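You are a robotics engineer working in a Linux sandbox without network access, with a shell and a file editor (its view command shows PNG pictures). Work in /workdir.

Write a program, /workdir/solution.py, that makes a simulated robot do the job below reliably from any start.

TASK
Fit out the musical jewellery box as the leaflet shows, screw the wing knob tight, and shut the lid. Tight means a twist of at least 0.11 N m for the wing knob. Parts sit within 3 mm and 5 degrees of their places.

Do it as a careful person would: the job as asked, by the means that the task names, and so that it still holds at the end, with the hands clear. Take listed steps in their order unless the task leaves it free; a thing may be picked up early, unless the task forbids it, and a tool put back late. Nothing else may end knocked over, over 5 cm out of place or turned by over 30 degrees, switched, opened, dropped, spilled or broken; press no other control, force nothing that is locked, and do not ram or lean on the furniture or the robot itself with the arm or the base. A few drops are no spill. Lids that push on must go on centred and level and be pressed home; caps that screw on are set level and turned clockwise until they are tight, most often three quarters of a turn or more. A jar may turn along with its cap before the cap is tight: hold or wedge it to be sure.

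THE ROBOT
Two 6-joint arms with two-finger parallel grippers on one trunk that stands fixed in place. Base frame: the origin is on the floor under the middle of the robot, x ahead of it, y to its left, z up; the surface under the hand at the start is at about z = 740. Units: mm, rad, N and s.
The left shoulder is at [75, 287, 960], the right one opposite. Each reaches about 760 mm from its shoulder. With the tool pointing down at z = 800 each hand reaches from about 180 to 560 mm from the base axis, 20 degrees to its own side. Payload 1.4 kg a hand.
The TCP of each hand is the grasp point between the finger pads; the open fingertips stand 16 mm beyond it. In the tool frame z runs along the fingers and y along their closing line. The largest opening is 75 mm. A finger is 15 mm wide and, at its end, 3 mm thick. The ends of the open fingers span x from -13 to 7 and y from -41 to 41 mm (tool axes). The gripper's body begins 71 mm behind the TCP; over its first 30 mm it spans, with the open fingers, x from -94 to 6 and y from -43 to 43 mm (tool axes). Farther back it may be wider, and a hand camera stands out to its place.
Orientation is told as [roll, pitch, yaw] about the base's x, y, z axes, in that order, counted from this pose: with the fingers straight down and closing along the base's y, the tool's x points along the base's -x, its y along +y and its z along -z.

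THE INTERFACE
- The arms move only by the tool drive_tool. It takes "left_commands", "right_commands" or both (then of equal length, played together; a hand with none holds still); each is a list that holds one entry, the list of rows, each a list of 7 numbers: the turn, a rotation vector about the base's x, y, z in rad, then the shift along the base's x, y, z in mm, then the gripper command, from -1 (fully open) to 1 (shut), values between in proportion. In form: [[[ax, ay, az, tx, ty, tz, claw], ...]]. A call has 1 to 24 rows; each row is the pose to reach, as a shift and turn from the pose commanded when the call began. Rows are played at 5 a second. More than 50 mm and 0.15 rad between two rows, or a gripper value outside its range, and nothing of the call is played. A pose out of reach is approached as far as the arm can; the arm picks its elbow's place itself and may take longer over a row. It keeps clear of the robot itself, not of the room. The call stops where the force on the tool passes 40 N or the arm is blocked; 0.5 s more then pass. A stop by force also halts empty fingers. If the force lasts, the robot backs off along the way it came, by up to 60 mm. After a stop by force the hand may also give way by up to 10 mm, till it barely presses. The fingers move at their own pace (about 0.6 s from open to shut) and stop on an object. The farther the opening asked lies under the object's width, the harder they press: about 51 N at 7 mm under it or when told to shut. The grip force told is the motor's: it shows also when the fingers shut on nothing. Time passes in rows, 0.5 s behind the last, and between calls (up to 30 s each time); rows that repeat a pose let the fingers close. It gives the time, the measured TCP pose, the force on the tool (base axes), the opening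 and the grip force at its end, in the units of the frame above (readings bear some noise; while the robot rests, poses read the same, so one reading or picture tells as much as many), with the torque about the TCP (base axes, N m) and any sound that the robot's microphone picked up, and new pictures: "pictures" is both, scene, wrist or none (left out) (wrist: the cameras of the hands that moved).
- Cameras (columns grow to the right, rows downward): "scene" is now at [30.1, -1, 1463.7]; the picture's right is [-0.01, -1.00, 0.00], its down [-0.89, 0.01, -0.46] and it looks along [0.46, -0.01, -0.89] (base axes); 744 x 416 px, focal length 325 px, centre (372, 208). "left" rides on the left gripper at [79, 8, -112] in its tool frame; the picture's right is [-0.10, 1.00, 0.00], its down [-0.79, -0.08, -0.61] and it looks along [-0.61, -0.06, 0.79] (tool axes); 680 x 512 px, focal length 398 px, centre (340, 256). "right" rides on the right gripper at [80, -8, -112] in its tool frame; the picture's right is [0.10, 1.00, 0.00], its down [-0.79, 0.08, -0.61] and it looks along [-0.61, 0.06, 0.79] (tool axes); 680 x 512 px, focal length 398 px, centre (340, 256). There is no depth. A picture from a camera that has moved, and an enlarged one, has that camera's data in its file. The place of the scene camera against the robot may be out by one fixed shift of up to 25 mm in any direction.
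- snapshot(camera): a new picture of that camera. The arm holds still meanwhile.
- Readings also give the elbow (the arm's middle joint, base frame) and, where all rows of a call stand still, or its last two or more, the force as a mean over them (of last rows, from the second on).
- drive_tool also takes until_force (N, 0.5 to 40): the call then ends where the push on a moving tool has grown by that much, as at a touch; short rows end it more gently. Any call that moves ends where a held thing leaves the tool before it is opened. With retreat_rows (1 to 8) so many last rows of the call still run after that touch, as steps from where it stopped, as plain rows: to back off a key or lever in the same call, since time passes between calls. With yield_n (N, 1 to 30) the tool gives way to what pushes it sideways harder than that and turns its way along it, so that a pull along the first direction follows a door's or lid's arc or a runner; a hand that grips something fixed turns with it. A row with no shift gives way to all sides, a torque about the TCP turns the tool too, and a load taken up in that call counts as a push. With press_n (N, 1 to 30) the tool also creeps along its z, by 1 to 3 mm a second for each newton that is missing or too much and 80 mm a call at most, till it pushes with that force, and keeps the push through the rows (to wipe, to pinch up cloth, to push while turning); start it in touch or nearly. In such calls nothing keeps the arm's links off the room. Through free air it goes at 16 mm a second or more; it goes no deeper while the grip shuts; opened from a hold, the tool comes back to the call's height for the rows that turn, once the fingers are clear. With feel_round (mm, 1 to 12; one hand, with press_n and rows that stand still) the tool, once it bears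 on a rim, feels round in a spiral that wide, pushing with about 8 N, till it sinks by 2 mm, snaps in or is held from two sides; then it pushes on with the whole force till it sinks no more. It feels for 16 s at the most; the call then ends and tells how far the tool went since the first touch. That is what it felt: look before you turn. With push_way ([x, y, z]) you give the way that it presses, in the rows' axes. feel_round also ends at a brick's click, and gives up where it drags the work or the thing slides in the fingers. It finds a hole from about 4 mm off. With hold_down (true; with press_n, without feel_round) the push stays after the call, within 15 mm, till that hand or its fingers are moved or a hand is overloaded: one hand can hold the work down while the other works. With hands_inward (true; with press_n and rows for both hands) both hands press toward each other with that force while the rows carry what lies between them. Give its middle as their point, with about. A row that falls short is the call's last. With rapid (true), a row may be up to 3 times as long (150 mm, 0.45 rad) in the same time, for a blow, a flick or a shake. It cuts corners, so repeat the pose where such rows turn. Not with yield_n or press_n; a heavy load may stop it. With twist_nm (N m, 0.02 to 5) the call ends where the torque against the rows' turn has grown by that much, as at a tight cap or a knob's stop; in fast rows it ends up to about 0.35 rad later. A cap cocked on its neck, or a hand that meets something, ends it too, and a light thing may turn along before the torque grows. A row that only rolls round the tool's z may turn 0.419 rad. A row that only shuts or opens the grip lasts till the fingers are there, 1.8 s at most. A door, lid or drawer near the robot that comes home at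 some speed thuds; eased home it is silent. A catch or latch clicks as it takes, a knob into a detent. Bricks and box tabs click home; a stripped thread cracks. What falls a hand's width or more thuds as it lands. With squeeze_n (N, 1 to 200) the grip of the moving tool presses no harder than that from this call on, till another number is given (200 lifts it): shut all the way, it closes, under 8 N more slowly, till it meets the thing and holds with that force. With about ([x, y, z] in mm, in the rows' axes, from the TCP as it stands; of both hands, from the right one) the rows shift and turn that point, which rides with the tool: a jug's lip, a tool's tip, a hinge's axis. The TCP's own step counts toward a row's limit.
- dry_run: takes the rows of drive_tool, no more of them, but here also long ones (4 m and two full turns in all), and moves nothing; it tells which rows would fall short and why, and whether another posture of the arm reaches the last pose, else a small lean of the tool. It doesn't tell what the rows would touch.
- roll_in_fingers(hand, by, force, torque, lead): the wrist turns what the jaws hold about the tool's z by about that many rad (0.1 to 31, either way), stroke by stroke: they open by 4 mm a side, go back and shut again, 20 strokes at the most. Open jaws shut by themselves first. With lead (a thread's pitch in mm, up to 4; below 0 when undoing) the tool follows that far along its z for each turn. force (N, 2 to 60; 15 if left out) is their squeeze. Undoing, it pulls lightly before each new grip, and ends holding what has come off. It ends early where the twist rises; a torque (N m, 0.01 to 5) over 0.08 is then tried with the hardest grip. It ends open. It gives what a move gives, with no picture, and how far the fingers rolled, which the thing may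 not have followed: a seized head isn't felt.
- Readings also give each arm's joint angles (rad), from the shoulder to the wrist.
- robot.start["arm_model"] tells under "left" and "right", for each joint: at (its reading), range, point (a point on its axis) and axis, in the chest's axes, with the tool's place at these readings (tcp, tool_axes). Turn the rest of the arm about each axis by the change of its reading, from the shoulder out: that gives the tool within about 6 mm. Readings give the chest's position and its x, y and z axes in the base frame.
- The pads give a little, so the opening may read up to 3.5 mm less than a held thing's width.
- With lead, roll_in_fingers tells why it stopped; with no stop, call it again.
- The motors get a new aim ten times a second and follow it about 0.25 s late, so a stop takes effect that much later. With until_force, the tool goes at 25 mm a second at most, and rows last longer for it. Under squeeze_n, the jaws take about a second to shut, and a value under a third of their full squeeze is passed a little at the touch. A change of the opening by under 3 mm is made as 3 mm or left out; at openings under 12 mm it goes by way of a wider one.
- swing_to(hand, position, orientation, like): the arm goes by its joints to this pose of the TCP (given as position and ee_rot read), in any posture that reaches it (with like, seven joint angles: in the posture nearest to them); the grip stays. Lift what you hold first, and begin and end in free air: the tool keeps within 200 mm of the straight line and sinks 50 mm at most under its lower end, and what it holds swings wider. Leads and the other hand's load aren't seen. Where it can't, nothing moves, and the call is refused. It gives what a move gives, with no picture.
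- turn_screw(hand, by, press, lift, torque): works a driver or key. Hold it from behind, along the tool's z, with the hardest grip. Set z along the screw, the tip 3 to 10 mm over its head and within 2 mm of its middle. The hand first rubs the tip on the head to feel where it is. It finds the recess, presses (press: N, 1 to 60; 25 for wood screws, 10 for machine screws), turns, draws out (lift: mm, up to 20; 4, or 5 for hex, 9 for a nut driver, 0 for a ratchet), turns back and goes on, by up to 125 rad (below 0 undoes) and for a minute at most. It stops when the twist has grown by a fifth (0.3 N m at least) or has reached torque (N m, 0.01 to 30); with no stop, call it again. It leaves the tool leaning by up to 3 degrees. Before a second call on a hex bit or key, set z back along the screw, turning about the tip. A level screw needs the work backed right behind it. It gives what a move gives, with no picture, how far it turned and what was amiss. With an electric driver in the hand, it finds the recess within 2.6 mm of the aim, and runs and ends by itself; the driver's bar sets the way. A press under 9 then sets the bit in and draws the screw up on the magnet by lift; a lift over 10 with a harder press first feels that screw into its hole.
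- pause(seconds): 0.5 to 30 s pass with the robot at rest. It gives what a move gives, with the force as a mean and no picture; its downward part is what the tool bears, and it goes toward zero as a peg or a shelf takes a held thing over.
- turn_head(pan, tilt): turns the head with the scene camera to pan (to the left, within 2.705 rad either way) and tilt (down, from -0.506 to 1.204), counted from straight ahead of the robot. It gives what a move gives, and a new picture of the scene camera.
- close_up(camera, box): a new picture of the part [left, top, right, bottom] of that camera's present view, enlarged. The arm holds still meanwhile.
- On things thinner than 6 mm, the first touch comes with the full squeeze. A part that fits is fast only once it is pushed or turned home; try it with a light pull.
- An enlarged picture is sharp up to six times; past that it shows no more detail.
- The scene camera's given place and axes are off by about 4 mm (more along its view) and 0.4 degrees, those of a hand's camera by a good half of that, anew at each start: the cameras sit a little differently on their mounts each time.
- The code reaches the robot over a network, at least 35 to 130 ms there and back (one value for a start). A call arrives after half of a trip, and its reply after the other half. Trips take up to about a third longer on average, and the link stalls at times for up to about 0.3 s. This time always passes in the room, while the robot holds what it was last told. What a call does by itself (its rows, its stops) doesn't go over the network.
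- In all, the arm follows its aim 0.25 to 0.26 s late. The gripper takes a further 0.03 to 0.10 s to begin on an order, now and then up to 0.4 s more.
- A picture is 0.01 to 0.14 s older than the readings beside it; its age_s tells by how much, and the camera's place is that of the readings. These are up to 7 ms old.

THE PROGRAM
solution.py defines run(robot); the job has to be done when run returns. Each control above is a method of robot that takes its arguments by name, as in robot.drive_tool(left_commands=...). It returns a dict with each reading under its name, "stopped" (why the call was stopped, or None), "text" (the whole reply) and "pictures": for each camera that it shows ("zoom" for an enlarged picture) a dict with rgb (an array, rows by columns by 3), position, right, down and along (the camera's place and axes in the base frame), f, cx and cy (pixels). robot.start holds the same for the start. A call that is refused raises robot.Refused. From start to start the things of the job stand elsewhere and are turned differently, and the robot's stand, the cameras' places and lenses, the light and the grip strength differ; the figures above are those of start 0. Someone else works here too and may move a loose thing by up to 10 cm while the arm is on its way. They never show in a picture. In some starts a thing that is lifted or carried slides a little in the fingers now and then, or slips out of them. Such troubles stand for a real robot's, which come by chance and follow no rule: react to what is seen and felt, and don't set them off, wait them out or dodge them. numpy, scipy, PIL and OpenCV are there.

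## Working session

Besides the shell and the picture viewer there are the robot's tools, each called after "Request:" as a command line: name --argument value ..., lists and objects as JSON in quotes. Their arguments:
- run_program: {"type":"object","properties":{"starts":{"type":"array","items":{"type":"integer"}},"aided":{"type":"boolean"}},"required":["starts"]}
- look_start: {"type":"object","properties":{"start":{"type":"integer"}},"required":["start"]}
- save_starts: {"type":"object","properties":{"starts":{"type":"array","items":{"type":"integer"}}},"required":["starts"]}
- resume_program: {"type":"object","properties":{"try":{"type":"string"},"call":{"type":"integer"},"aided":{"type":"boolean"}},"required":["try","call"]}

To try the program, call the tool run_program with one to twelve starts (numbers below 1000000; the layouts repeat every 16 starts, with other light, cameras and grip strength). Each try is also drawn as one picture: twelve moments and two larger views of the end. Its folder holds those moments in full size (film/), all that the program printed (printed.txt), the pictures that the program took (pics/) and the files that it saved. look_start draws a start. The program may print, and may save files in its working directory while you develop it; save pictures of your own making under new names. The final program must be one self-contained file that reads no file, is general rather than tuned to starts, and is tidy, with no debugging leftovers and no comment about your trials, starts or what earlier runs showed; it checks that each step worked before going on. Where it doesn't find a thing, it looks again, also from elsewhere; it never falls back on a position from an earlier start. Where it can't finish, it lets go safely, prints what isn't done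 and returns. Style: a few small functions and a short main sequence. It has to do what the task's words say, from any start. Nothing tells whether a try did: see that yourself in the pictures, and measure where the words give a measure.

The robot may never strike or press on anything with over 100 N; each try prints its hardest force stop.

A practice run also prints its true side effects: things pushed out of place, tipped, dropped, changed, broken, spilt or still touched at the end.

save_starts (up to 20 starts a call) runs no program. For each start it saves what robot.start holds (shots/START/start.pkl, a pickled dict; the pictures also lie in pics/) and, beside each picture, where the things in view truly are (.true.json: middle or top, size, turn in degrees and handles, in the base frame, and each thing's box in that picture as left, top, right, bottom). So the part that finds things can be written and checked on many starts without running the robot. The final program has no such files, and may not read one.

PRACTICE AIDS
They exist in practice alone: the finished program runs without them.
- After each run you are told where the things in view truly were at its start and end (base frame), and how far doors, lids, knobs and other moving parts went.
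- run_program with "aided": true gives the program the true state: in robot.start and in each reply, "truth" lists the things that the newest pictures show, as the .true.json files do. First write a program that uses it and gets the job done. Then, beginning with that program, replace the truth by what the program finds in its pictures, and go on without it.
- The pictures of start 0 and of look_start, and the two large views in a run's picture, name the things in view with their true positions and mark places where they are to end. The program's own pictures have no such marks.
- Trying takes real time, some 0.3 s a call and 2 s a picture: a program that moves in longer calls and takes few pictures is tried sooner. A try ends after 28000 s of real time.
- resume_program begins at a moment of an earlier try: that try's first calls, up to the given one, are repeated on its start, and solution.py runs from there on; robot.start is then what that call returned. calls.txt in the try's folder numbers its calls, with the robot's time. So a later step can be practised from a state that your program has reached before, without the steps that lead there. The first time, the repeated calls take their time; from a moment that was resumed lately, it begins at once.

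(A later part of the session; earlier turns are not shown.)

```bash
cd /workdir; cat src/h_plan.py src/i_bench.py src/m_main.py
```

```text
# ---------------------------------------------------------------- planning

LIFT = 70.0  # how high things are raised to be carried


def tilt(T):
    """The angle between the tool and straight down."""
    return np.arccos(np.clip(-T[2, 2], -1, 1))


def bearing(hand, T):
    """The direction in which T lies from the hand's shoulder."""
    return np.arctan2(T[1, 3] + 300 * SIDE[hand.side], T[0, 3] - 60)


def nearness(T, gap, obstacles):
    """About how near the gripper at T comes to the obstacles, up to 12 mm."""
    hand, least = gripper(round(gap)), 12
    for shape, pose in obstacles:
        M = inv(pose) @ T
        corners = apply(M, hand.corners)
        if (corners.min(0) < shape.high + 12).all() and (corners.max(0) > shape.low - 12).all():
            least = min(least, shape.distance(apply(M, hand.points)), hand.distance(apply(inv(M), shape.points)))
    return least


def clearance(T, gap, obstacles):
    """The same, but none if the gripper meets the table."""
    return nearness(T, gap, obstacles) if apply(T, gripper(round(gap)).corners)[:, 2].min() > TABLE + 0.5 else 0


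def off_stand(T, gap):
    """T, moved ahead or up as little as it takes to keep off the robot's stand, where a call would end."""
    poses = (move(*way) @ T for step in range(0, 400, 2) for way in ((step, 0, 0), (0, 0, step)))
    return next(M for M in poses if nearness(M, gap, [(STAND, move())]) >= 4)


def effort(hand, T, heights=(0, LIFT)):
    """How awkward it is for the hand to work at these heights over T; infinite where it can't."""
    room = min(leeway(hand.solve(raised(T, height))) for height in heights)
    if room < 0.015:
        return np.inf
    free = min(nearness(raised(T, height), 40, [(STAND, move(*hand.shift + (12, 0, 2)))]) for height in heights)
    return (0.1 / room) ** 2 + (tilt(T) / 0.6) ** 2 + (2 - free / 6) ** 2


def skeleton(hand, poses):
    """Balls along the arm, the camera and the fingers, as rows of place and radius, with the tool at these poses."""
    chains = np.array([np.c_[[*(frame[:3, 3] for frame in links(hand.side, hand.solve(T))[:3]),
                              *apply(T, [(80, 0, -115), (-44, 0, -100), (0, 0, 0)])], (55, 55, 55, 50, 50, 25)] for T in poses])
    return np.linspace(chains[:, :-1], chains[:, 1:], 5)[1:].reshape(-1, 4)


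def route(hand, T, obstacles):
    """A path of joint angles to T that keeps up and, by bowing in, clear of the obstacles."""
    corners = gripper(round(hand.gap)).corners
    if hand.load:
        corners = np.vstack([corners, apply(hand.held, hand.load.kind.shape.corners)])
    start, goal = hand.q, hand.solve(T)
    floor = min(TABLE + LIFT + 10, *(apply(M, corners)[:, 2].min() for M in (hand.pose, T)))
    n = int(max(np.abs(goal - start) / (0.075, 0.07, 0.07, 0.1, 0.1, 0.11))) + 3
    shares = [0.6 * t + 0.4 * t * t * (3 - 2 * t) for t in np.arange(1, n + 1) / n]
    for inward, upward in ((0, 0), (0, 40), (50, 0), (-50, 40), (110, 20), (-100, 90), (170, 60)):
        path = []
        for share in shares:
            q, bow = start + (goal - start) * share, np.sin(np.pi * share)
            M = hand.place(q)
            M = move(*apply(turn('z', SIDE[hand.side] * q[0]), (-inward * bow, 0, upward * bow))) @ M
            path.append(np.clip(hand.solve(raised(M, max(0, floor - apply(M, corners)[:, 2].min()))), LOW, HIGH))
        if all(clearance(hand.place(q), hand.gap, obstacles) > min(10, 40 * (1 - share), 40 * share) - 1
               for q, share in zip(path, shares)):
            return path
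    raise Trouble(f'there is no free way for the {hand.side} hand')


class Bench:
    """The robot at the table, with what it knows of the things there."""

    def __init__(self, robot):
        self.link, self.things = Link(robot), kit()
        self.hands, self.box, self.ground = self.link.hands, self.things[0], np.zeros((0, 2))
        self.rise = None  # how much higher the head is than it is told to be
        self.home = None  # where the box stood, once it has been drawn away from there

    def other(self, hand):
        return self.hands[hand is self.hands[0]]

    def holding(self, thing):
        return next((hand for hand in self.hands if hand.load is thing), None)

    def contents(self):
        """The things that have been fitted into the box."""
        return [thing for thing in self.things if thing.holder is self.box and not thing.fallen]

    def seated(self, kind, seat):
        return next((t for t in self.contents() if t.kind is kind and norm((t.slot - seat)[:2, 3]) < 5), None)

    def standing(self, *without):
        """The things that stand somewhere known, but for these."""
        return [thing for thing in self.things if thing.pose is not None and thing not in without and not self.holding(thing)]

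    def missing(self):
        return [thing for thing in self.things if thing.pose is None and not self.holding(thing)]

    def obstacles(self, hand, *without):
        return [(STAND, move(*hand.shift))] + [(thing.kind.shape, thing.pose) for thing in self.standing(*without)]

    def spots(self, thing, count):
        """Some points of the table, well apart, where there is room for the thing."""
        others, chosen = self.standing(thing), []
        taken = np.vstack([apply(t.pose, t.kind.shape.points[::3])[:, :2] for t in others])
        free = [p for p in self.ground if np.linalg.norm(taken - p, axis=1).min() > thing.kind.shape.radius + 14
                and not any((abs(apply(inv(self.box.pose), (*p, TABLE))[:2] - (0, y)) < (112, 67)).all() for y in (0, 135))]
        for p in sorted(free, key=lambda p: norm((p[0] - 340, (abs(p[1]) - 170) / 2))):
            if len(chosen) < count and all(norm(p - q) > 90 for q in chosen):
                chosen.append(p)
        return chosen

    def place(self, thing, pose):
        """Takes note of where a thing is, and with it what is in it."""
        thing.pose = pose
        for part in self.things:
            if part.holder is thing:
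                part.pose = None if pose is None else pose @ part.slot

    def go(self, hand, T):
        other = self.other(hand)
        hand.resync()
        hand.follow(route(hand, T, self.obstacles(hand) + [(gripper(round(other.gap)), other.pose), (LENS, other.pose)]))

    def park(self, *hands):
        for hand in hands:
            s = SIDE[hand.side]
            T = flat(180, -520 * s, -0.9 * s, 980) @ turn('y', -0.45) @ DOWN
            if norm(between(hand.pose, T)[:3]) > 50:
                self.go(hand, T)

    def reach(self, hand, T):
        """Brings the hand over T, with the other one out of its way."""
        self.park(self.other(hand))
        self.go(hand, raised(T, LIFT))
        hand.jolt = (hand.jolt + JOLT) / 2

    def survey(self):
        """Finds the things anew from the head, and then the hands' errors."""
        self.park(*self.hands)
        views = scene_views(self.link)
        if self.rise is None:
            plan = scene_plan(views, 0)
            boxes = sightings(plan, hues(plan)['walnut'], JEWEL_BOX, OPEN_BOX, JEWEL_BOX.rests, 20)
            if not boxes:
                raise Trouble('the box is not to be seen')
            self.rise = TABLE - boxes[0][1][2, 3]
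        for thing in self.standing():
            if thing.kind is not LEAFLET_KIND:
                thing.pose, thing.glimpses = None, (*thing.glimpses[:thing.fallen], thing.pose)
        plan = scene_plan(views, self.rise)
        known = find(plan, [thing for thing in self.things if not self.holding(thing)])
        note('survey', [t.kind.name for t in self.things if t.pose is None])
        if self.box.pose is None:
            raise Trouble('the box is not to be seen')
        self.ground = known_ground(plan, known, self.standing())
        for hand in self.hands:
            if not hand.load:
                self.learn(hand)

    def learn(self, hand):
        """Finds, over the box, how the camera sits and how far the hand lies off its readings."""
        box = self.box.pose
        poses = (flat(*box[:2, 3], bearing(hand, box), 900) @ move(-back) @ turn('y', -lean) @ DOWN
                 for back, lean in ((70, 0.2), (130, 0.5), (190, 0.8)))
        T = next((T for T in poses if leeway(hand.solve(T)) > 0), None)
        if T is None:
            return
        self.park(self.other(hand))
        hand.grip(75)
        self.go(hand, T)
        if not hand.learnt:
            hand.calibrate([View(self.link.robot.start['pictures'][hand.side]), hand.look()])
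        T, support = locate(hand.anchored(hand.look()), laden(self.box, self.things), box, (20, 20, 20, 0.06, 0.06, 0.06), 40,
                            [(0, 0, z, 0, 0, yaw) for z in (-12, 12) for yaw in (-0.07, 0, 0.07)])
        note('learn', hand.side, support, between(box, T))
        if support > 0.45:
            hand.correct(box @ inv(T) @ hand.pose)
            hand.learnt = True
        elif not hand.learnt:
            self.place(self.box, None)
            raise Trouble('the box is not where it was')

    def peer(self, spot):
        """Looks for the missing things round a spot of the table, if a free hand gets there."""
        ways, (x, y) = [], spot[:2, 3]
        for hand in (hand for hand in self.hands if not hand.load):
            poses = [flat(x, y, bearing(hand, spot)) @ move(-75 * lean) @ turn('y', -lean) for lean in (0, 0.4, 0.8)]
            poses += [flat(x + 60, y, yaw) for yaw in (-1.5, 1.5)]
            ways += [(effort(hand, T, [LIFT]) + 0.3 * (k > 2), hand, T) for k, M in enumerate(poses) for T in [raised(M, 20) @ DOWN]
                     if clearance(raised(T, LIFT), 75, self.obstacles(hand)) > 5]
        cost, hand, T = min(ways, key=lambda way: way[0], default=[np.inf] * 3)
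        if cost < np.inf:
            self.reach(hand, T)
            plan = plan_of([hand.anchored(hand.look())])
            rows, columns = np.indices(plan.mask.shape)
            plan.mask &= np.hypot(columns - plan.centre[0], rows - plan.centre[1]) < 1.9 * plan.f
            find(plan, [thing for thing in self.things if not self.holding(thing)])
            note('scan', hand.side, T[:2, 3].round(), [t.kind.name for t in self.things if t.pose is None])

    def views_round(self, points, anchor):
        """Views of these points from two sides and from the head, each posed by what it shows of the anchor."""
        spot, views = move(*points.mean(0)), []
        ways = [(hand, flat(*spot[:2, 3], bearing(hand, spot), TABLE + 45) @ move(-75 * lean) @ turn('y', -lean) @ turn('z', roll) @ DOWN)
                for hand in self.hands if not hand.load for lean in (0, 0.35, 0.7) for roll in (0, -0.7, 0.7, -1.4, 1.4)]
        for hand, T in sorted((way for way in ways if effort(*way, [LIFT]) < 6), key=lambda way: effort(*way, [LIFT]) - abs(way[1][1, 0])):
            if len(views) < 2 and all(norm((raised(T, LIFT) @ hand.mount)[:3, 3] - view.eye) > 75 for view in views):
                hand.grip(75)
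                self.reach(hand, T)
                views.append(hand.anchored(self.sight(hand, anchor, 20)))
        self.park(*self.hands)
        view = head_view(self.link, np.vstack([points, apply(anchor.pose, anchor.kind.shape.corners)]))
        view.pose = raised(view.pose, self.rise)
        T, support = locate(view, laden(anchor, self.things), anchor.pose, (20, 20, 1, 0.003, 0.003, 0.03), 30)
        view.pose = anchor.pose @ inv(T) @ view.pose
        note('head anchor', support, between(anchor.pose, T))
        return views + [view] * (support > 0.35)

    def rummage(self, thing):
        """Looks for a thing that has fallen on or beside others."""
        def distance(other):
            return np.linalg.norm((apply(other.pose, other.kind.shape.points) - middle)[:, :2], axis=1).min()

        spot, reach = thing.glimpses[0], thing.kind.shape.radius + ROLL_AWAY
        middle = apply(spot, thing.kind.shape.middle)
        near = [other for other in self.standing() if other.kind.colour and distance(other) < reach + 30]
        anchors = [other for other in near if other.kind in (JEWEL_BOX, DIVIDER_RACK, PARTS_REST) and distance(other) < reach]
        if anchors:
            anchor = min(anchors, key=lambda other: distance(other) - other.kind.shape.radius / 3)
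            views = self.views_round(block(-reach, reach, -reach, reach, TABLE, TABLE + 30) + (*middle[:2], 0), anchor)
            merit, T = stray(views, [(other.kind.shape, other.pose) for other in near], thing.kind, spot)
            note('rummage', thing.kind.name, anchor.kind.name, merit, between(anchor.pose, T))
            if merit > 0.3:
                thing.holder, thing.slot, thing.pose = anchor, inv(anchor.pose) @ T, T

    def look_round(self):
        """Looks for whatever is missing: where it fell, then from the head."""
        for thing in self.missing():
            if thing.fallen and thing.glimpses and self.box.pose is not None:
                self.rummage(thing)
        if self.missing():
            self.survey()

    def search(self, sought):
        """Looks closely where anything is glimpsed, then under the robot's stand and elsewhere, till one of these things is found."""
        raster = [move(x, y) for x, step in ((200, 100), (380, 150), (520, 150)) for y in range(450, -451, -step)]
        seen = []
        while all(thing.pose is None for thing in sought) and len(seen) < 40:
            spots = [T for T in sum(((thing.holder or thing).glimpses for thing in sought), ()) + tuple(raster)
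                     if all(norm((T - M)[:2, 3]) > 40 for M in seen)]
            if not spots:
                break
            seen.append(spots[0])
            self.peer(spots[0])
        for thing in sought:
            thing.glimpses = thing.glimpses[:thing.fallen]

    def fetchable(self, kind):
        """The handiest loose thing of this kind, but first one that is held or has fallen; looks for it if need be."""
        loose = [thing for thing in self.things if thing.kind is kind and thing not in self.contents()]
        for thing in filter(self.holding, loose):
            return thing
        sought = [thing for thing in loose if thing.fallen] or loose
        if all(thing.pose is None for thing in sought):
            self.look_round()
            self.search(sought)
        found = [thing for thing in sought if thing.pose is not None]
        if not found:
            sought[0].fallen = not kind.plank or sought[0].fallen
            raise Trouble(f'no {kind.name} is to be seen')
        return min(found, key=lambda thing: norm((thing.pose - self.box.pose)[:2, 3]))

    def sight(self, hand, thing, reach):
        """Looks at a thing that stands level; mends its place, the hand's height and tilt, and the pose of the load."""
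        view = hand.look()
        near = [t for t in self.standing() if t.kind.colour and norm((t.pose - thing.pose)[:2, 3]) < 130]
        if hand.load:
            view.blockers = [(t.kind.shape, inv(hand.pose) @ t.pose, -1) for t in near]
            hand.check_load(view)
        hand.anchored(view).blockers += [(hand.form, hand.pose @ hand.held, 2)] if hand.load else []
        view.blockers += [(t.kind.shape, t.pose, 1.5) for t in near if t is not thing and not (t.holder is thing and t.kind.plank)]
        T, support = thing.pose, 0
        for doubt, yaws in ((reach, [0]), (reach + 15, (0, -0.13, 0.13, -0.26) if thing is self.box else [0])):
            if support < 0.55:
                spread = np.array([0, 0, 0.5, 0.003, 0.003, 0]) + doubt * np.array([1, 1, 0.15, 0.0005, 0.0005, 0.005])
                M, merit = locate(view, laden(thing, self.things), thing.pose, spread, doubt, [(0, 0, 0, 0, 0, yaw) for yaw in yaws])
                if merit > support + 0.1 * (support > 0.35):
                    T, support = M, merit
        note('sight', thing.kind.name, support, between(thing.pose, T))
        if support < (0.4 if thing is self.box else 0.35):
            thing.mislay()
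            self.place(thing, None)
            raise Trouble(f'the {thing.kind.name} is not where it was')
        self.place(thing, nudge(thing.pose, between(thing.pose, T) * (1, 1, 0, 0, 0, 1)))
        hand.correct(thing.pose @ inv(T) @ hand.pose)
        return view

    def inspect(self, hand, part, reach=4):
        """The pose in which the hand's camera sees a part in the box, and how well that is borne out."""
        view = hand.anchored(self.sight(hand, self.box, 6))
        view.blockers += [(BOX, self.box.pose, -1)] + [(t.kind.shape, t.pose, 0.5) for t in self.contents() if t is not part]
        if part.kind.twist:
            variants = [(0, 0, 0, 0, 0, yaw) for yaw in np.radians(range(-90, 90, 18))]
        else:
            tipping = part.pose[:3, 1] / part.kind.shape.radius
            variants = [(0, 0, z, *way * z * tipping) for z in (0, 6, 13) for way in (BOTH if part.kind.plank and z else [0])]
        T, support = locate(view, part.kind.shape, part.pose, (1.5, 1.5, 3, 0.03, 0.03, 0.05 + part.kind.twist, 0.6), reach, variants)
        note('inspect', part.kind.name, support, between(part.pose, T))
        return T, support


# ---------------------------------------------------------------- recovering from trouble

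TRIES = 6


def back_off(hand):
    """Draws the tool away from its work, stepping aside where the way is barred; empty fingers open a little first."""
    if hand.pose[0, 3] < 200 and abs(hand.pose[1, 3]) > 480:
        return
    if not hand.load and hand.gap < 60:
        hand.grip(hand.gap + 12)
    for aside in (None, move(z=25), move(0, -25 * SIDE[hand.side], 8), move(-25, 0, 8), move(25, 0, 8)):
        try:
            if aside is not None:
                hand.glide(aside @ hand.pose, 6)
            T = hand.pose
            back = 45 * (not hand.load and (T[2, 3] > TABLE + LIFT or tilt(T) > 45 * DEG))
            hand.rise(np.clip(TABLE + 120 - (T @ move(z=-back))[2, 3], 0, LIFT), back)
            break
        except Trouble as trouble:
            print(trouble)
    hand.resync()


def recover(bench, keep):
    """Frees the hands; a load stays in the fingers only if it is to be kept and is seen to sit well."""
    for hand in sorted(bench.hands, key=lambda hand: bool(hand.load)):
        back_off(hand)
    if bench.box.pose is None:
        bench.survey()
    for hand in bench.hands:
        if hand.load:
            try:
                hand.check_load(hand.look())
            except Trouble:
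                keep = False
            if not keep:
                put_aside(bench, hand)


def attempt(bench, step):
    """Carries out a step, and after trouble tries again; true once it is done."""
    trouble = None
    for count in range(TRIES):
        try:
            if trouble:
                recover(bench, keep=count % 3 > 0)
            if bench.box.pose is None or trouble:
                bench.look_round()
            step(bench)
            return True
        except Exception as error:
            trouble = error
            print(trouble)
            note('TROUBLE', trouble if isinstance(trouble, Trouble) else __import__('traceback').format_exc())
            tell(bench, None)
    return False


def stand_clear(bench):
    recover(bench, keep=False)
    bench.park(*bench.hands)


# ---------------------------------------------------------------- the main sequence

def steps():
    for kind, seat in SEATS:
        verb, step = ('screw on', screw_on) if kind.twist else ('fit', fit)
        yield f'{verb} the {kind.name}', partial(step, kind=kind, seat=seat)
    yield 'shut the lid', shut
    yield 'put the box back', push_back


def run(robot):
    bench, todo = Bench(robot), list(steps())
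    while todo and attempt(bench, todo[0][1]):
        todo.pop(0)
    attempt(bench, stand_clear)
    print('not done: ' + ', '.join(name for name, _ in todo) if todo else 'done')
```

```bash
cd /workdir; cat src/k_knob.py src/l_lid.py; cat dev/link.py dev/_inj.py dev/_s1.py
```

```text
# ---------------------------------------------------------------- the wing knob

TIGHT = 0.17  # N m of twist beyond that of the free-running knob
ROLLS = np.linspace(0, np.pi, 13)  # the rolls in a stroke at which the twist is read
LAG = 60 * DEG  # how far the wings may trail the fingers and still be taken between them


def spanner(knob, hand, lean):
    """The pose of fingertips that stand over the knob, leaning outward, and the gap that its wings need."""
    gap = 14 + 8 * np.tan(lean)
    T = flat(*knob[:2, 3], bearing(hand, knob), knob[2, 3] + 16 + (gap / 2 - 2) * np.sin(lean))
    return T @ turn('y', -lean) @ DOWN @ move(z=3 - TIP), gap


def stroke_plan(bench, knob):
    """The hand, the lean and the first roll for the easiest half turns of the knob."""
    def cost(hand, lean, first):
        poses = [spanner(knob.pose, hand, lean)[0] @ turn('z', first + roll) for roll in ROLLS[::2]]
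        room = min(leeway(hand.solve(raised(T, height))) for T in poses for height in (-5, 30))
        free = room > 0.03 and all(clearance(T, 44, bench.obstacles(hand, knob)) > 2 for T in poses)
        return (0.1 / room) ** 2 + (lean / 0.25) ** 2 + (norm((hand.pose - knob.pose)[:3, 3]) > 150) if free else np.inf

    plan = min(product(bench.hands, np.radians(range(0, 36, 5)), np.radians((-110, -90, -70))), key=lambda plan: cost(*plan))
    if cost(*plan) == np.inf:
        raise Trouble('no hand can turn the wing knob')
    return plan


def stroke(hand, path, usual):
    """Rolls the tool along the rest of a path, reading the twist; true if that rises by enough over the usual one."""
    for (start, end), twists in zip(pairwise(path), usual):
        hand.follow(np.linspace(start, end, 3)[1:])
        twist = abs(hand.reading('torque') @ hand.read[:3, 2])
        if twist > np.median(twists or 0.12) + TIGHT:
            note('tight', len(usual), twist, twists)
            return True
        twists.append(twist)
    note('stroke', [round(float(u[-1]), 2) for u in usual if u])
    return False


def rehearse(bench, hand, tools):
    """Goes through the poses of a stroke in the air, backward; gives what the joints are off by, against the first pose."""
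    paths = []
    bench.reach(hand, tools()[-1])
    for k in (-1, len(ROLLS) // 2, 0):
        hand.follow(np.linspace(hand.q, hand.solve(raised(tools()[k], 30)), 16)[1:])
        bench.sight(hand, bench.box, 15 if k < 0 else 8)
        paths.append(np.array([hand.solve(T) for T in tools()]))
    shares = np.array([np.interp(ROLLS, ROLLS[::6], row) for row in np.eye(3)[::-1]])
    return (shares[..., None] * paths).sum(0) - paths[-1]


def tighten(bench, knob):
    """Screws the knob down by half turns, its wings loose between the fingers, till it refuses twice or takes the box along."""
    hand, lean, first = stroke_plan(bench, knob)
    note('strokes', hand.side, lean / DEG, first / DEG)

    def tools():
        return [spanner(knob.pose, hand, lean)[0] @ turn('z', first + roll) for roll in ROLLS]

    hand.grip(44)
    mend, usual = rehearse(bench, hand, tools), [[] for _ in ROLLS]
    note('mend', [between(T, hand.place(hand.solve(T) + d)) for T, d in zip(tools(), mend)][6], [between(T, hand.place(hand.solve(T) + d)) for T, d in zip(tools(), mend)][12])
    for _ in range(30):
        found, support = bench.inspect(hand, knob)
        if support < 0.35:
            knob.lose(knob.pose)
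            raise Trouble('the wing knob is not on its stud')
        height = np.clip(knob.slot[2, 3] + 0.3 * (found - knob.pose)[2, 3] - 0.3, 34, 39)
        knob.slot = flat(*knob.slot[:2, 3], heading(inv(bench.box.pose) @ found), height)
        knob.pose = bench.box.pose @ knob.slot
        if len(knob.refusals) > 1 or any(between(bench.box.pose, before)[5] > 2.5 * DEG for before in knob.refusals):
            hand.rise(30)
            return
        wings = inv(tools()[0]) @ found
        start = np.searchsorted(ROLLS, (np.arctan2(wings[1, 0], wings[0, 0]) + LAG) % np.pi - LAG)
        path = [hand.solve(T) for T in tools()] + mend
        hand.follow([*np.linspace(hand.q, path[0], 4)[1:], *path[1:start + 1]])
        hand.grip(spanner(knob.pose, hand, lean)[1])
        knob.refusals = (*knob.refusals, bench.box.pose) if stroke(hand, path[start:], usual[start:]) else ()
        hand.slacken()
        hand.grip(44)
        note('start', int(start))
        hand.follow(path[np.argmin(np.linalg.norm(path - hand.q, axis=1))::-1])
    raise Trouble('the wing knob does not get tight')


def screw_on(bench, kind, seat):
    tighten(bench, fit(bench, kind, seat))


# ---------------------------------------------------------------- the lid

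BALANCE = 73 * DEG  # the lid falls shut from below this angle and open from above it
OVERLAP = 24  # how far the fingers that carry the lid reach past its edge
BACK = 55  # how far a hand draws back to be clear of the lid


def lifting(spot, lean, flip):
    """The pose and the gap, for each angle of the lid, of fingers that hold it by a wall."""
    way = turn('x', lean) @ turn('z', np.pi / 2) if abs(spot[0]) > 100 else turn('y', lean)
    return lambda angle: (lid_at(angle) @ move(*spot, 9) @ way @ turn('z', flip) @ move(z=8 - TIP), 22)


def carrying(top, spot, swings, leans, flip):
    """The same for open fingers that carry an edge of the lid between them and at last slide out from under it."""
    def at(angle):
        swing, lean = (np.interp(angle, (0.2, top), ends[::-1]) for ends in (swings, leans))
        tipped = np.clip((BALANCE - angle) / (12 * DEG), 0, 1)
        gap = min(75, 33 * np.cos(lean) + (OVERLAP + 33 * abs(np.sin(lean))) * abs(np.tan(lean)) + 12)
        inset = 1 / max(np.sin(swing) / (112 - abs(spot[0])), np.cos(swing) / (134.45 + spot[1]))
        edge = (move(*spot, 33 * (1 - tipped)) @ turn('z', np.sign(spot[0]) * swing)
                @ move(y=-inset) @ turn('x', -np.pi / 2 - lean))
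        across = np.interp(tipped, (0, 1), (gap / 2 - 4 - OVERLAP * max(0, np.tan(lean)), -gap / 2))
        overlap = min(OVERLAP, (16 - spot[1]) * angle - 3)
        return lid_at(angle) @ edge @ move(0, across, overlap - TIP) @ turn('z', flip), gap
    return at


def lift_tracks():
    spots = [*product((-108.5, 108.5), (-55, -75, -100, -115)), *product((-92, -45, 0, 45, 92), [-131])]
    return [(40 / -spot[1], lifting(spot, lean, flip))
            for spot, lean, flip in product(spots, np.radians(range(-60, 61, 6)), (0, np.pi))]


def fork_tracks(top):
    choices = {(96, 118.5): (0, 20, 40, 55, 70, 85, 100), (96, 85): (45, 57, 70, 85, 100), (96, 60): (68, 90, 110),
               (45, 118.5): (0, 22, 45)}
    edges = [((x * s, -y), swings) for s in BOTH for (x, y), choice in choices.items()
             for swings in product(np.radians(choice), repeat=2) if abs(swings[0] - swings[1]) < 50 * DEG]
    return [(100 / -spot[1] + abs(swings[0] - swings[1]) + abs(leans[0]) + leans[1] + 0.7 * (np.cos(flip) * spot[0] < 0),
             carrying(top, spot, swings, leans, flip))
            for (spot, swings), leans, flip in product(edges, np.radians([*product((-38, -24, -5, 18), (28, 42))]), (0, np.pi))]


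def workable(bench, box, tracks, top, end):
    """The handiest tracks, each with its cost and hand, that keep clear of everything from the angle top to end."""
    def stances(track, count):
        T, gap = track(top)
        return [(T @ move(z=-BACK), gap, top)] + [(*track(angle), angle) for angle in np.linspace(top, end, count)]

    def cost(hand, poses):
        return (0.2 / max(min(leeway(hand.solve(box @ T)) for T, _, _ in poses), 0.01)) ** 2

    def clear(hand, poses):
        things = bench.obstacles(hand, bench.box, *bench.contents()) + [(BOX, box), (CONTENTS, box)]
        return cost(hand, poses) < 12 and all(
            clearance(box @ T, gap, things[:2]) > 6 and clearance(box @ T, gap, things[2:]) > 0.5
            and clearance(box @ T, gap + 8, [(LID, box @ lid_at(angle))]) > 2 for T, gap, angle in poses)

    rated = sorted(((extra + cost(hand, poses), hand, track) for extra, track in tracks for poses in [stances(track, 4)]
                    for hand in bench.hands), key=lambda way: way[0])
    return [way for hand in bench.hands for way in islice(
        (way for way in rated if way[1] is hand and way[0] < 12 and clear(hand, stances(way[2], 2 + int(5 * abs(top - end))))), 100)]


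def lid_plan(bench, box):
    """How one hand raises the lid and the other takes it over: the cost, the angle for that, and each hand with its track."""
    best = [np.inf]
    for top in np.radians((98, 112, 126, 140, 152, 162)):
        lifts = workable(bench, box, lift_tracks(), top, np.pi)
        forks = workable(bench, box, fork_tracks(top), top, 0.04) if lifts else []
        arms = [[(*way, skeleton(way[1], [box @ way[2](top)[0] @ move(z=-back) for back in (0, BACK)])) for way in ways]
                for ways in (lifts, forks)]
        for (a, lifter, lift, one), (b, carrier, fork, other) in product(*arms):
            room = (cdist(one[:, :3], other[:, :3]) - one[:, 3:] - other[:, 3]).min() if lifter is not carrier else 0
            if room > 22 and (cost := a + b + 2 * top + (35 / room) ** 2) < best[0]:
                best = cost, top, lifter, lift, carrier, fork
    note('lid plan', box[:2, 3].round(), best[0], best[1:] and (round(best[1] / DEG), best[2].side))
    return best


def fit_lid(bench, view, angles, spread, reach, variants=((0,) * 6,)):
    """The pose of the box, the support and the angle of the lid that fit a view best, from these first guesses."""
    view.blockers += [(CONTENTS, bench.box.pose, 0)]
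    fits = [(*locate(view, with_lid(angle), bench.box.pose, spread, reach, variants), angle) for angle in angles]
    for step in np.radians((4, 2, 1)):
        T, _, angle = max(fits, key=lambda fit: fit[1])
        fits += [(*refine([view], with_lid(near), T, spread, (6, 4, 3, 2, 2), bench.box.pose)[:2], near)
                 for near in np.clip((angle - step, angle + step), 0, np.pi)]
    return max(fits, key=lambda fit: fit[1])


def watch_lid(bench, *angles):
    """Sees from the head where the box stands; gives the angle of its lid, which is near one of these."""
    view = head_view(bench.link, apply(bench.box.pose, np.vstack([with_lid(angle).corners for angle in angles])))
    view.pose = raised(view.pose, bench.rise)
    view.blockers = [(gripper(round(hand.gap)), hand.pose, 8) for hand in bench.hands]
    T, support, angle = fit_lid(bench, view, angles, (20, 20, 1, 0.003, 0.003, 0.1), 35,
                                [(0, 0, 0, 0, 0, yaw) for yaw in (-0.1, 0, 0.1)])
    note('head lid', support, angle / DEG, between(bench.box.pose, T))
    if support < 0.35:
        raise Trouble('the lid is not to be seen')
    bench.place(bench.box, flat(*T[:2, 3], heading(T)))
    bench.box.kind = replace(JEWEL_BOX, shape=with_lid(angle))
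    return angle


def sight_lid(bench, hand, angle, reach):
    """Mends the hand's pose by a look at the box with its lid near that angle; false if the box isn't seen."""
    view, other = hand.anchored(hand.look()), bench.other(hand)
    view.blockers += [(gripper(round(other.gap)), other.pose, 0)]
    T, support, angle = fit_lid(bench, view, [angle], reach * np.array([0.8, 0.8, 0.8, 0.002, 0.002, 0.002]), reach)
    note('lid', support, angle / DEG, between(bench.box.pose, T))
    if support > 0.45:
        hand.correct(bench.box.pose @ inv(T) @ hand.pose)
    return support > 0.45


def swing_lid(bench, hand, track, start, end, step, lift):
    """Takes the hand along its track, bearing so many N of the lid's weight."""
    angles = np.linspace(start, end, int(abs(end - start) / step) + 2)[1:]
    hand.follow([hand.solve(bench.box.pose @ track(angle)[0]) for angle in angles], -lift)


def pinch_lid(bench, hand, track):
    """Takes the open lid by a wall."""
    T, gap = track(np.pi)
    hand.grip(gap)
    bench.reach(hand, bench.box.pose @ T)
    for height, reach in ((55, 25), (28, 5)):
        hand.glide(raised(bench.box.pose @ T, height))
        bench.sight(hand, bench.box, reach)
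    hand.glide(bench.box.pose @ T, 5)
    hand.settle(bench.box.pose @ T, 1.5)
    hand.slacken()
    hand.grip(0, 30)
    note('lid grip', hand.gap, hand.reading('finger_force'))
    if not 4.5 < hand.gap < 10:
        raise Trouble('the fingers missed the lid')


def fork_lid(bench, hand, track, angle):
    """Puts open fingers round the edge of the lid that the other hand holds up."""
    T, gap = track(angle)
    T = bench.box.pose @ T
    hand.grip(75)
    bench.go(hand, T @ move(z=-BACK))
    hand.glide(T @ move(z=10 - BACK), 6)
    if not sight_lid(bench, hand, angle, 20):
        raise Trouble('the raised lid is not to be seen')
    hand.glide(T @ move(z=20 - BACK), 5)
    hand.glide(T, 5)
    hand.grip(gap)


def lower_lid(bench, hand, track, top):
    stops = [top, *(angle for angle in np.radians((135, 118, 100, 85, 70, 58, 42, 32, 22, 12)) if angle < top - 4 * DEG)]
    for start, end in pairwise(stops):
        hand.grip(track(start)[1])
        swing_lid(bench, hand, track, start, end, 2.5 * DEG, 1.0 * (end < BALANCE))
        if 35 * DEG < end < 45 * DEG:
            sight_lid(bench, hand, end, 8)
            tell(bench, None)
    hand.settle(bench.box.pose @ track(stops[-1])[0], 1.5)
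    tell(bench, None)
    for start, end in pairwise(np.radians((12, 8, 4, 0))):
        swing_lid(bench, hand, track, start, end, 0.6 * DEG, 1)
        tell(bench, None)
    hand.glide(hand.pose @ move(z=-30), 6)


def pass_lid_down(bench, top, lifter, lift, carrier, fork):
    """One hand raises the lid, and the other takes it over and lets it down."""
    pinch_lid(bench, lifter, lift)
    try:
        swing_lid(bench, lifter, lift, np.pi, top, 3 * DEG, 2.5)
        tell(bench, None)
        angle = watch_lid(bench, *top + np.radians((-8, 0, 8, 16)))
        if lifter.gap < 4.5 or abs(angle - top) > 20 * DEG:
            raise Trouble('the lid has slipped')
        fork_lid(bench, carrier, fork, angle)
    except Trouble:
        back_off(carrier)
        bench.park(carrier)
        if lifter.gap > 4.5:
            swing_lid(bench, lifter, lift, top, np.pi, 3 * DEG, 2.5)
        raise
    tell(bench, None)
    lifter.slacken()
    lifter.grip(24)
    lifter.glide(lifter.pose @ move(z=-BACK), 6)
    bench.park(lifter)
    lower_lid(bench, carrier, fork, angle)
    bench.box.kind = replace(JEWEL_BOX, shape=with_lid(0))


def lid_angle(bench):
    bench.park(*bench.hands)
    return watch_lid(bench, 0, 10 * DEG, np.pi)


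def nearer_places(bench):
    """Poses to which the open box can be drawn toward the robot, along one of its sides."""
    box = bench.box.pose
    way = min((s * box[:3, k] for k in (0, 1) for s in BOTH), key=lambda axis: axis[0])
    others = np.vstack([apply(t.pose, t.kind.shape.points) for t in bench.standing(bench.box, *bench.contents())])
    return list(takewhile(lambda T: T[0, 3] > 360 and OPEN_BOX.distance(apply(inv(T), others[others[:, 0] < box[0, 3] + 100])) > 5,
                          (move(*way * distance) @ box for distance in (28, 60, 90, 120, 150))))


def draw_box(bench, goal):
    """Slides the box to the goal by its lid."""
    ways = [(cost + effort(hand, goal @ track(np.pi)[0]), hand, track)
            for cost, hand, track in workable(bench, bench.box.pose, lift_tracks(), 170 * DEG, np.pi)]
    cost, hand, track = min(ways, key=lambda way: way[0], default=(np.inf, None, None))
    if cost == np.inf:
        raise Trouble('the box cannot be drawn nearer')
    pinch_lid(bench, hand, track)
    bench.home = bench.box.pose if bench.home is None else bench.home
    hand.glide(raised(goal @ track(np.pi)[0], 2), 4)
    bench.place(bench.box, goal)
    let_go(hand, 24)


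def shut(bench):
    """Shuts the lid; a box that stands too far off for that is first drawn nearer."""
    while lid_angle(bench) > np.pi / 2:
        plan, goal = lid_plan(bench, bench.box.pose), None
        bound = plan[0] - 2.5
        for T in nearer_places(bench):
            if bound > 8 and (cost := lid_plan(bench, T)[0]) < bound:
                bound, goal = cost - 1.5, T
        if goal is not None:
            draw_box(bench, goal)
        elif plan[0] < np.inf:
            pass_lid_down(bench, *plan[1:])
            break
        else:
            raise Trouble('no hands can shut the lid')
    if lid_angle(bench) > 2.5 * DEG:
        raise Trouble('the lid is not shut')


def push_back(bench):
    """Pushes the shut box back to where it stood, if it was drawn nearer."""
    for _ in range(4):
        away = np.zeros(2) if bench.home is None else apply(inv(bench.box.pose), bench.home[:3, 3])[:2]
        if norm(away) < 32:
            return
        quarter = round(np.arctan2(away[1], away[0]) * 2 / np.pi)
        face = bench.box.pose @ turn('z', quarter * np.pi / 2) @ move((-120, -75)[quarter % 2], 0, 22)
        ways = [(hand, [face @ move(along) @ turn('y', -lean) @ turn('z', roll) @ DOWN @ move(z=-TIP)
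                        for along in (-20, abs(away).max() + 3)])
                for hand, lean, roll in product(bench.hands, np.radians((20, 30)), np.radians((-90, 90)))]
        hand, (start, end) = min(ways, key=lambda way: sum(
            effort(way[0], T) + 100 * (clearance(T, 12, bench.obstacles(way[0])[:2]) < 8) for T in way[1]))
        hand.grip(12)
        bench.reach(hand, start)
        hand.glide(start)
        hand.glide(end, 5)
        bench.place(bench.box, move(*between(start, end)[:3] - 30 * face[:3, 0]) @ bench.box.pose)
        hand.glide(move(*-20 * face[:3, 0]) @ end)
        hand.glide(raised(hand.pose, LIFT))
        lid_angle(bench)
    raise Trouble('the box does not go back')


import pickle, time, sys
np.set_printoptions(suppress=True,linewidth=200,precision=2)
LOG=[]; TAG=[None]; NOTES=open('notes.txt','w'); STATE=[None]; TRUTH={}
def dd(d): return np.r_[d[:3],d[3:]/DEG].round(1)
def note(*a):
    f=lambda x: ' '.join('%.1f'%v for v in dd(x)).join('[]') if isinstance(x,np.ndarray) and x.shape==(6,) else '%.2f'%x if isinstance(x,float) else str(x)
    print('%d %.0fs'%(len(LOG),STATE[0]['time'] if STATE[0] else 0),*map(f,a),file=NOTES,flush=True)
_call=Link.call
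def _logged(s,name,**kw):
    try: r=_call(s,name,**kw)
    except Trouble as t: note('REFUSED',t); raise
    STATE[0]=s.state
    if r.get('sound'): note('SOUND',r['sound'])
    if r.get('stopped'): note('STOPPED',r['stopped'])
    LOG.append(dict(name=name,kw=kw,r={k:v for k,v in r.items() if k!='pictures'})); return r
Link.call=_logged
FITS=[]
_locate=locate
def locate(view,shape,T,spread,reach,*a,**k):
    out=_locate(view,shape,T,spread,reach,*a,**k)
    img=view.rgb.copy(); img[~view.mask]=img[~view.mask]//2+60
    _,_,uv,nm=outline(view,shape,out[0])
    if len(uv):
        off,w=match_edges(view,uv,nm,2)
        for p,o,ww in zip(uv,off,w): cv2.circle(img,tuple(np.round(p*16).astype(int).tolist()),14,(0,255,0) if ww>0.2 and abs(o)<1 else (255,0,255),-1,cv2.LINE_AA,4)
    cv2.imwrite('fit%03d_%d.jpg'%(len(LOG),len(FITS)),img[...,::-1])
    FITS.append(dict(n=len(LOG),rgb=cv2.imencode('.png',view.rgb)[1],f=view.f,centre=view.centre,pose=view.pose,mask=np.packbits(view.mask),solids=shape.solids,T=T,spread=spread,reach=reach,out=out,blockers=[(b.solids,M,m) for b,M,m in view.blockers]))
    return out
def save(): pickle.dump(LOG,open('log.pkl','wb')); pickle.dump(FITS,open('fits.pkl','wb'))
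def truth(r,name):
    t=r.get('truth',[]); t=t['things'] if isinstance(t,dict) else t
    return [x for x in t if x['name']==name]

SKIP=(); CK={}; BASE=[0]
def checkpoint(b,tag):
    CK[tag]=dict(n=len(LOG)+BASE[0],rise=b.rise,ground=b.ground,things=[dict(pose=t.pose,slot=t.slot,fallen=t.fallen,lookout=t.lookout and (t.lookout[0].side,t.lookout[1]),holder=t.holder and b.things.index(t.holder)) for t in b.things],
        hands=[{**{k:v for k,v in vars(h).items() if k not in('link','load','form')},'load':h.load and b.things.index(h.load)} for h in b.hands])
    note('CHECKPOINT',tag,CK[tag]['n']); pickle.dump(CK,open('ck.pkl','wb'))
def restore(robot,blob):
    import base64,zlib
    cks=pickle.loads(zlib.decompress(base64.b64decode(blob))); b=Bench.__new__(Bench); b.link=Link(robot); b.things=kit(); b.box=b.things[0]; c=cks
    b.rise,b.ground,BASE[0]=c['rise'],c['ground'],c['n']; b.hands=[]; b.home=None
    for t,d in zip(b.things,c['things']): vars(t).update(d); t.holder=None if d['holder'] is None else b.things[d['holder']]
    for d in c['hands']:
        h=Hand.__new__(Hand); h.jolt=np.array([JOLT,JOLT]); d.pop('form',0); vars(h).update(d); h.link=b.link; h.load=None if d['load'] is None else b.things[d['load']]; b.hands.append(h)
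    for t in b.things: t.lookout=t.lookout and (b.hands[t.lookout[0]=='right'],t.lookout[1])
    return b
NM={'box':'jewellery box','rack':'divider rack','rest':'parts rest','movement':'music movement','cover':'movement cover','pillow':'watch pillow'}
def tell(b,thing):
    if 'truth' not in b.link.robot.start: return
    hand=min(b.hands,key=lambda h:abs(h.pose[1,3]))
    r=b.link.call('snapshot',camera=hand.side); bx=truth(r,'jewellery box')
    if thing is None:
        note('TRUTH lid',[t.get('now') for t in truth(r,'jewellery box glass lid')],[(t['centre'],t['yaw']) for t in bx]); return
    for t in truth(r,NM.get(thing.kind.name,thing.kind.name)):
        if bx:
            B=flat(*bx[0]['centre'][:2],bx[0]['yaw']*DEG); p=apply(inv(B),t['centre'])
            if norm(p[:2]-thing.slot[:2,3])<15: note('TRUTH',t['name'],p.round(1),round((t['yaw']-bx[0]['yaw']+45)%90-45),{k:v for k,v in t.items() if k not in('name','size','box','centre','yaw')})
def run(robot,first=0,last=99):
    b=restore(robot,BLOB) if 'BLOB' in globals() else Bench(robot); todo=list(enumerate(steps()))[FIRST if 'BLOB' in globals() else first:last]; todo=[t for t in todo if t[0] not in SKIP]
    try:
        while todo:
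            checkpoint(b,str(todo[0][0])); note('STEP',todo[0][1][0])
            if not attempt(b,todo[0][1][1]): break
            todo.pop(0); save()
        attempt(b,stand_clear); print('left:',[t[1][0] for t in todo])
    finally: save()
def spy(b,hand,tag):
    if 'truth' not in b.link.robot.start: return
    r=b.link.call('snapshot',camera=hand.side); bx=truth(r,'jewellery box')
    if bx:
        B=inv(flat(*bx[0]['centre'][:2],bx[0]['yaw']*DEG))
        note('SPY',tag,[(n[-5:],apply(B,t['centre']).round(1)[:2].tolist(),t['yaw'],t.get('foot_top_z')) for n in('wing knob',) for t in truth(r,n)])
_stray=stray
def stray(views,known,kind,spot):
    pk=lambda v: dict(rgb=cv2.imencode('.png',v.rgb)[1],f=v.f,centre=v.centre,pose=v.pose,mask=np.packbits(v.mask),blockers=[(b.solids,M,m) for b,M,m in v.blockers])
    d=dict(views=[pk(v) for v in views],known=[(sh.solids,T) for sh,T in known],kind=kind.name,spot=spot,truth=[l['r'].get('truth') for l in LOG[-12:]])
    t0=time.time(); out=_stray(views,known,kind,spot); note('stray took',time.time()-t0)
    pickle.dump(dict(d,out=out),open('stray%03d.pkl'%len(LOG),'wb'))
    ims=[]
    for v in views:
        img=v.rgb.copy(); v.mask=np.ones_like(v.mask)
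        for p in outline(v,kind.shape,out[1])[2] if out[0] else []: cv2.circle(img,tuple(np.round(p*16).astype(int).tolist()),14,(0,255,0),-1,cv2.LINE_AA,4)
        ims.append(cv2.resize(img,(int(img.shape[1]*512/img.shape[0]),512)))
    if ims: cv2.imwrite('stray%03d.jpg'%len(LOG),np.hstack(ims)[...,::-1])
    return out

ARM=[None]
_drive=Hand.drive
def _inj(s,poses,**o):
    a=ARM[0]
    if a and s.load and s.load.kind is a['kind']:
        b=a['b']; seat=b.box.pose@a['seat']
        a.setdefault('z0',(s.pose@s.held)[2,3]); a.setdefault('d0',norm((s.pose@s.held-seat)[:2,3]))
        for k,T in enumerate(poses):
            P=s.pose@inv(s.read)@T@s.held; d=norm((P-seat)[:2,3])
            if (a['mode']=='lift' and P[2,3]-a['z0']>35+28*a['u'] or a['mode']=='carry' and d<a['d0']*(0.15+0.6*a['u'])
                    or a['mode']=='seat' and d<12 and (P-seat)[2,3]<a['kind'].entry+12+25*a['u']):
                ARM[0]=None; _drive(s,poses[:k+1],**o)
                thing,s.load=s.load,None
                note('INJECT',a['mode'],thing.kind.name,(s.pose@s.held)[:3,3].round())
                s.grip(min(75,s.gap+14)); s.grip(s.gap-14)
                thing.lose(s.pose@s.held); raise Trouble(f'the {thing.kind.name} has slipped out (injected)')
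    return _drive(s,poses,**o)
Hand.drive=_inj
def run(robot):
    rng=np.random.default_rng(int(robot.start['pictures']['scene']['rgb'].sum()))
    b=Bench(robot); todo=list(enumerate(steps())); left=[]
    todo,drops=script(robot,rng,todo)
    print('drops',drops)
    try:
        for k,(name,step) in todo:
            checkpoint(b,str(k)); note('STEP',name)
            ARM[0]=dict(b=b,kind=SEATS[k][0],seat=SEATS[k][1],mode=drops[k],u=rng.random()) if k in drops else None
            if not attempt(b,step):
                left.append(name); note('GAVE UP',name); attempt(b,stand_clear)
                if k<6: break
            save()
        ARM[0]=None; attempt(b,stand_clear); print('left:',left)
    finally: save()
TRIES=4
def script(robot,rng,todo):
    if norm(np.array(truth(robot.start,'jewellery box')[0]['centre'][:2])-(521,61))<9: return [todo[9]],{}
    ks=sorted(rng.choice([0,1,2,3,4],2,replace=False).tolist())
    return todo[:5],{k:str(rng.choice(['lift','lift','carry','seat'])) for k in ks}
```

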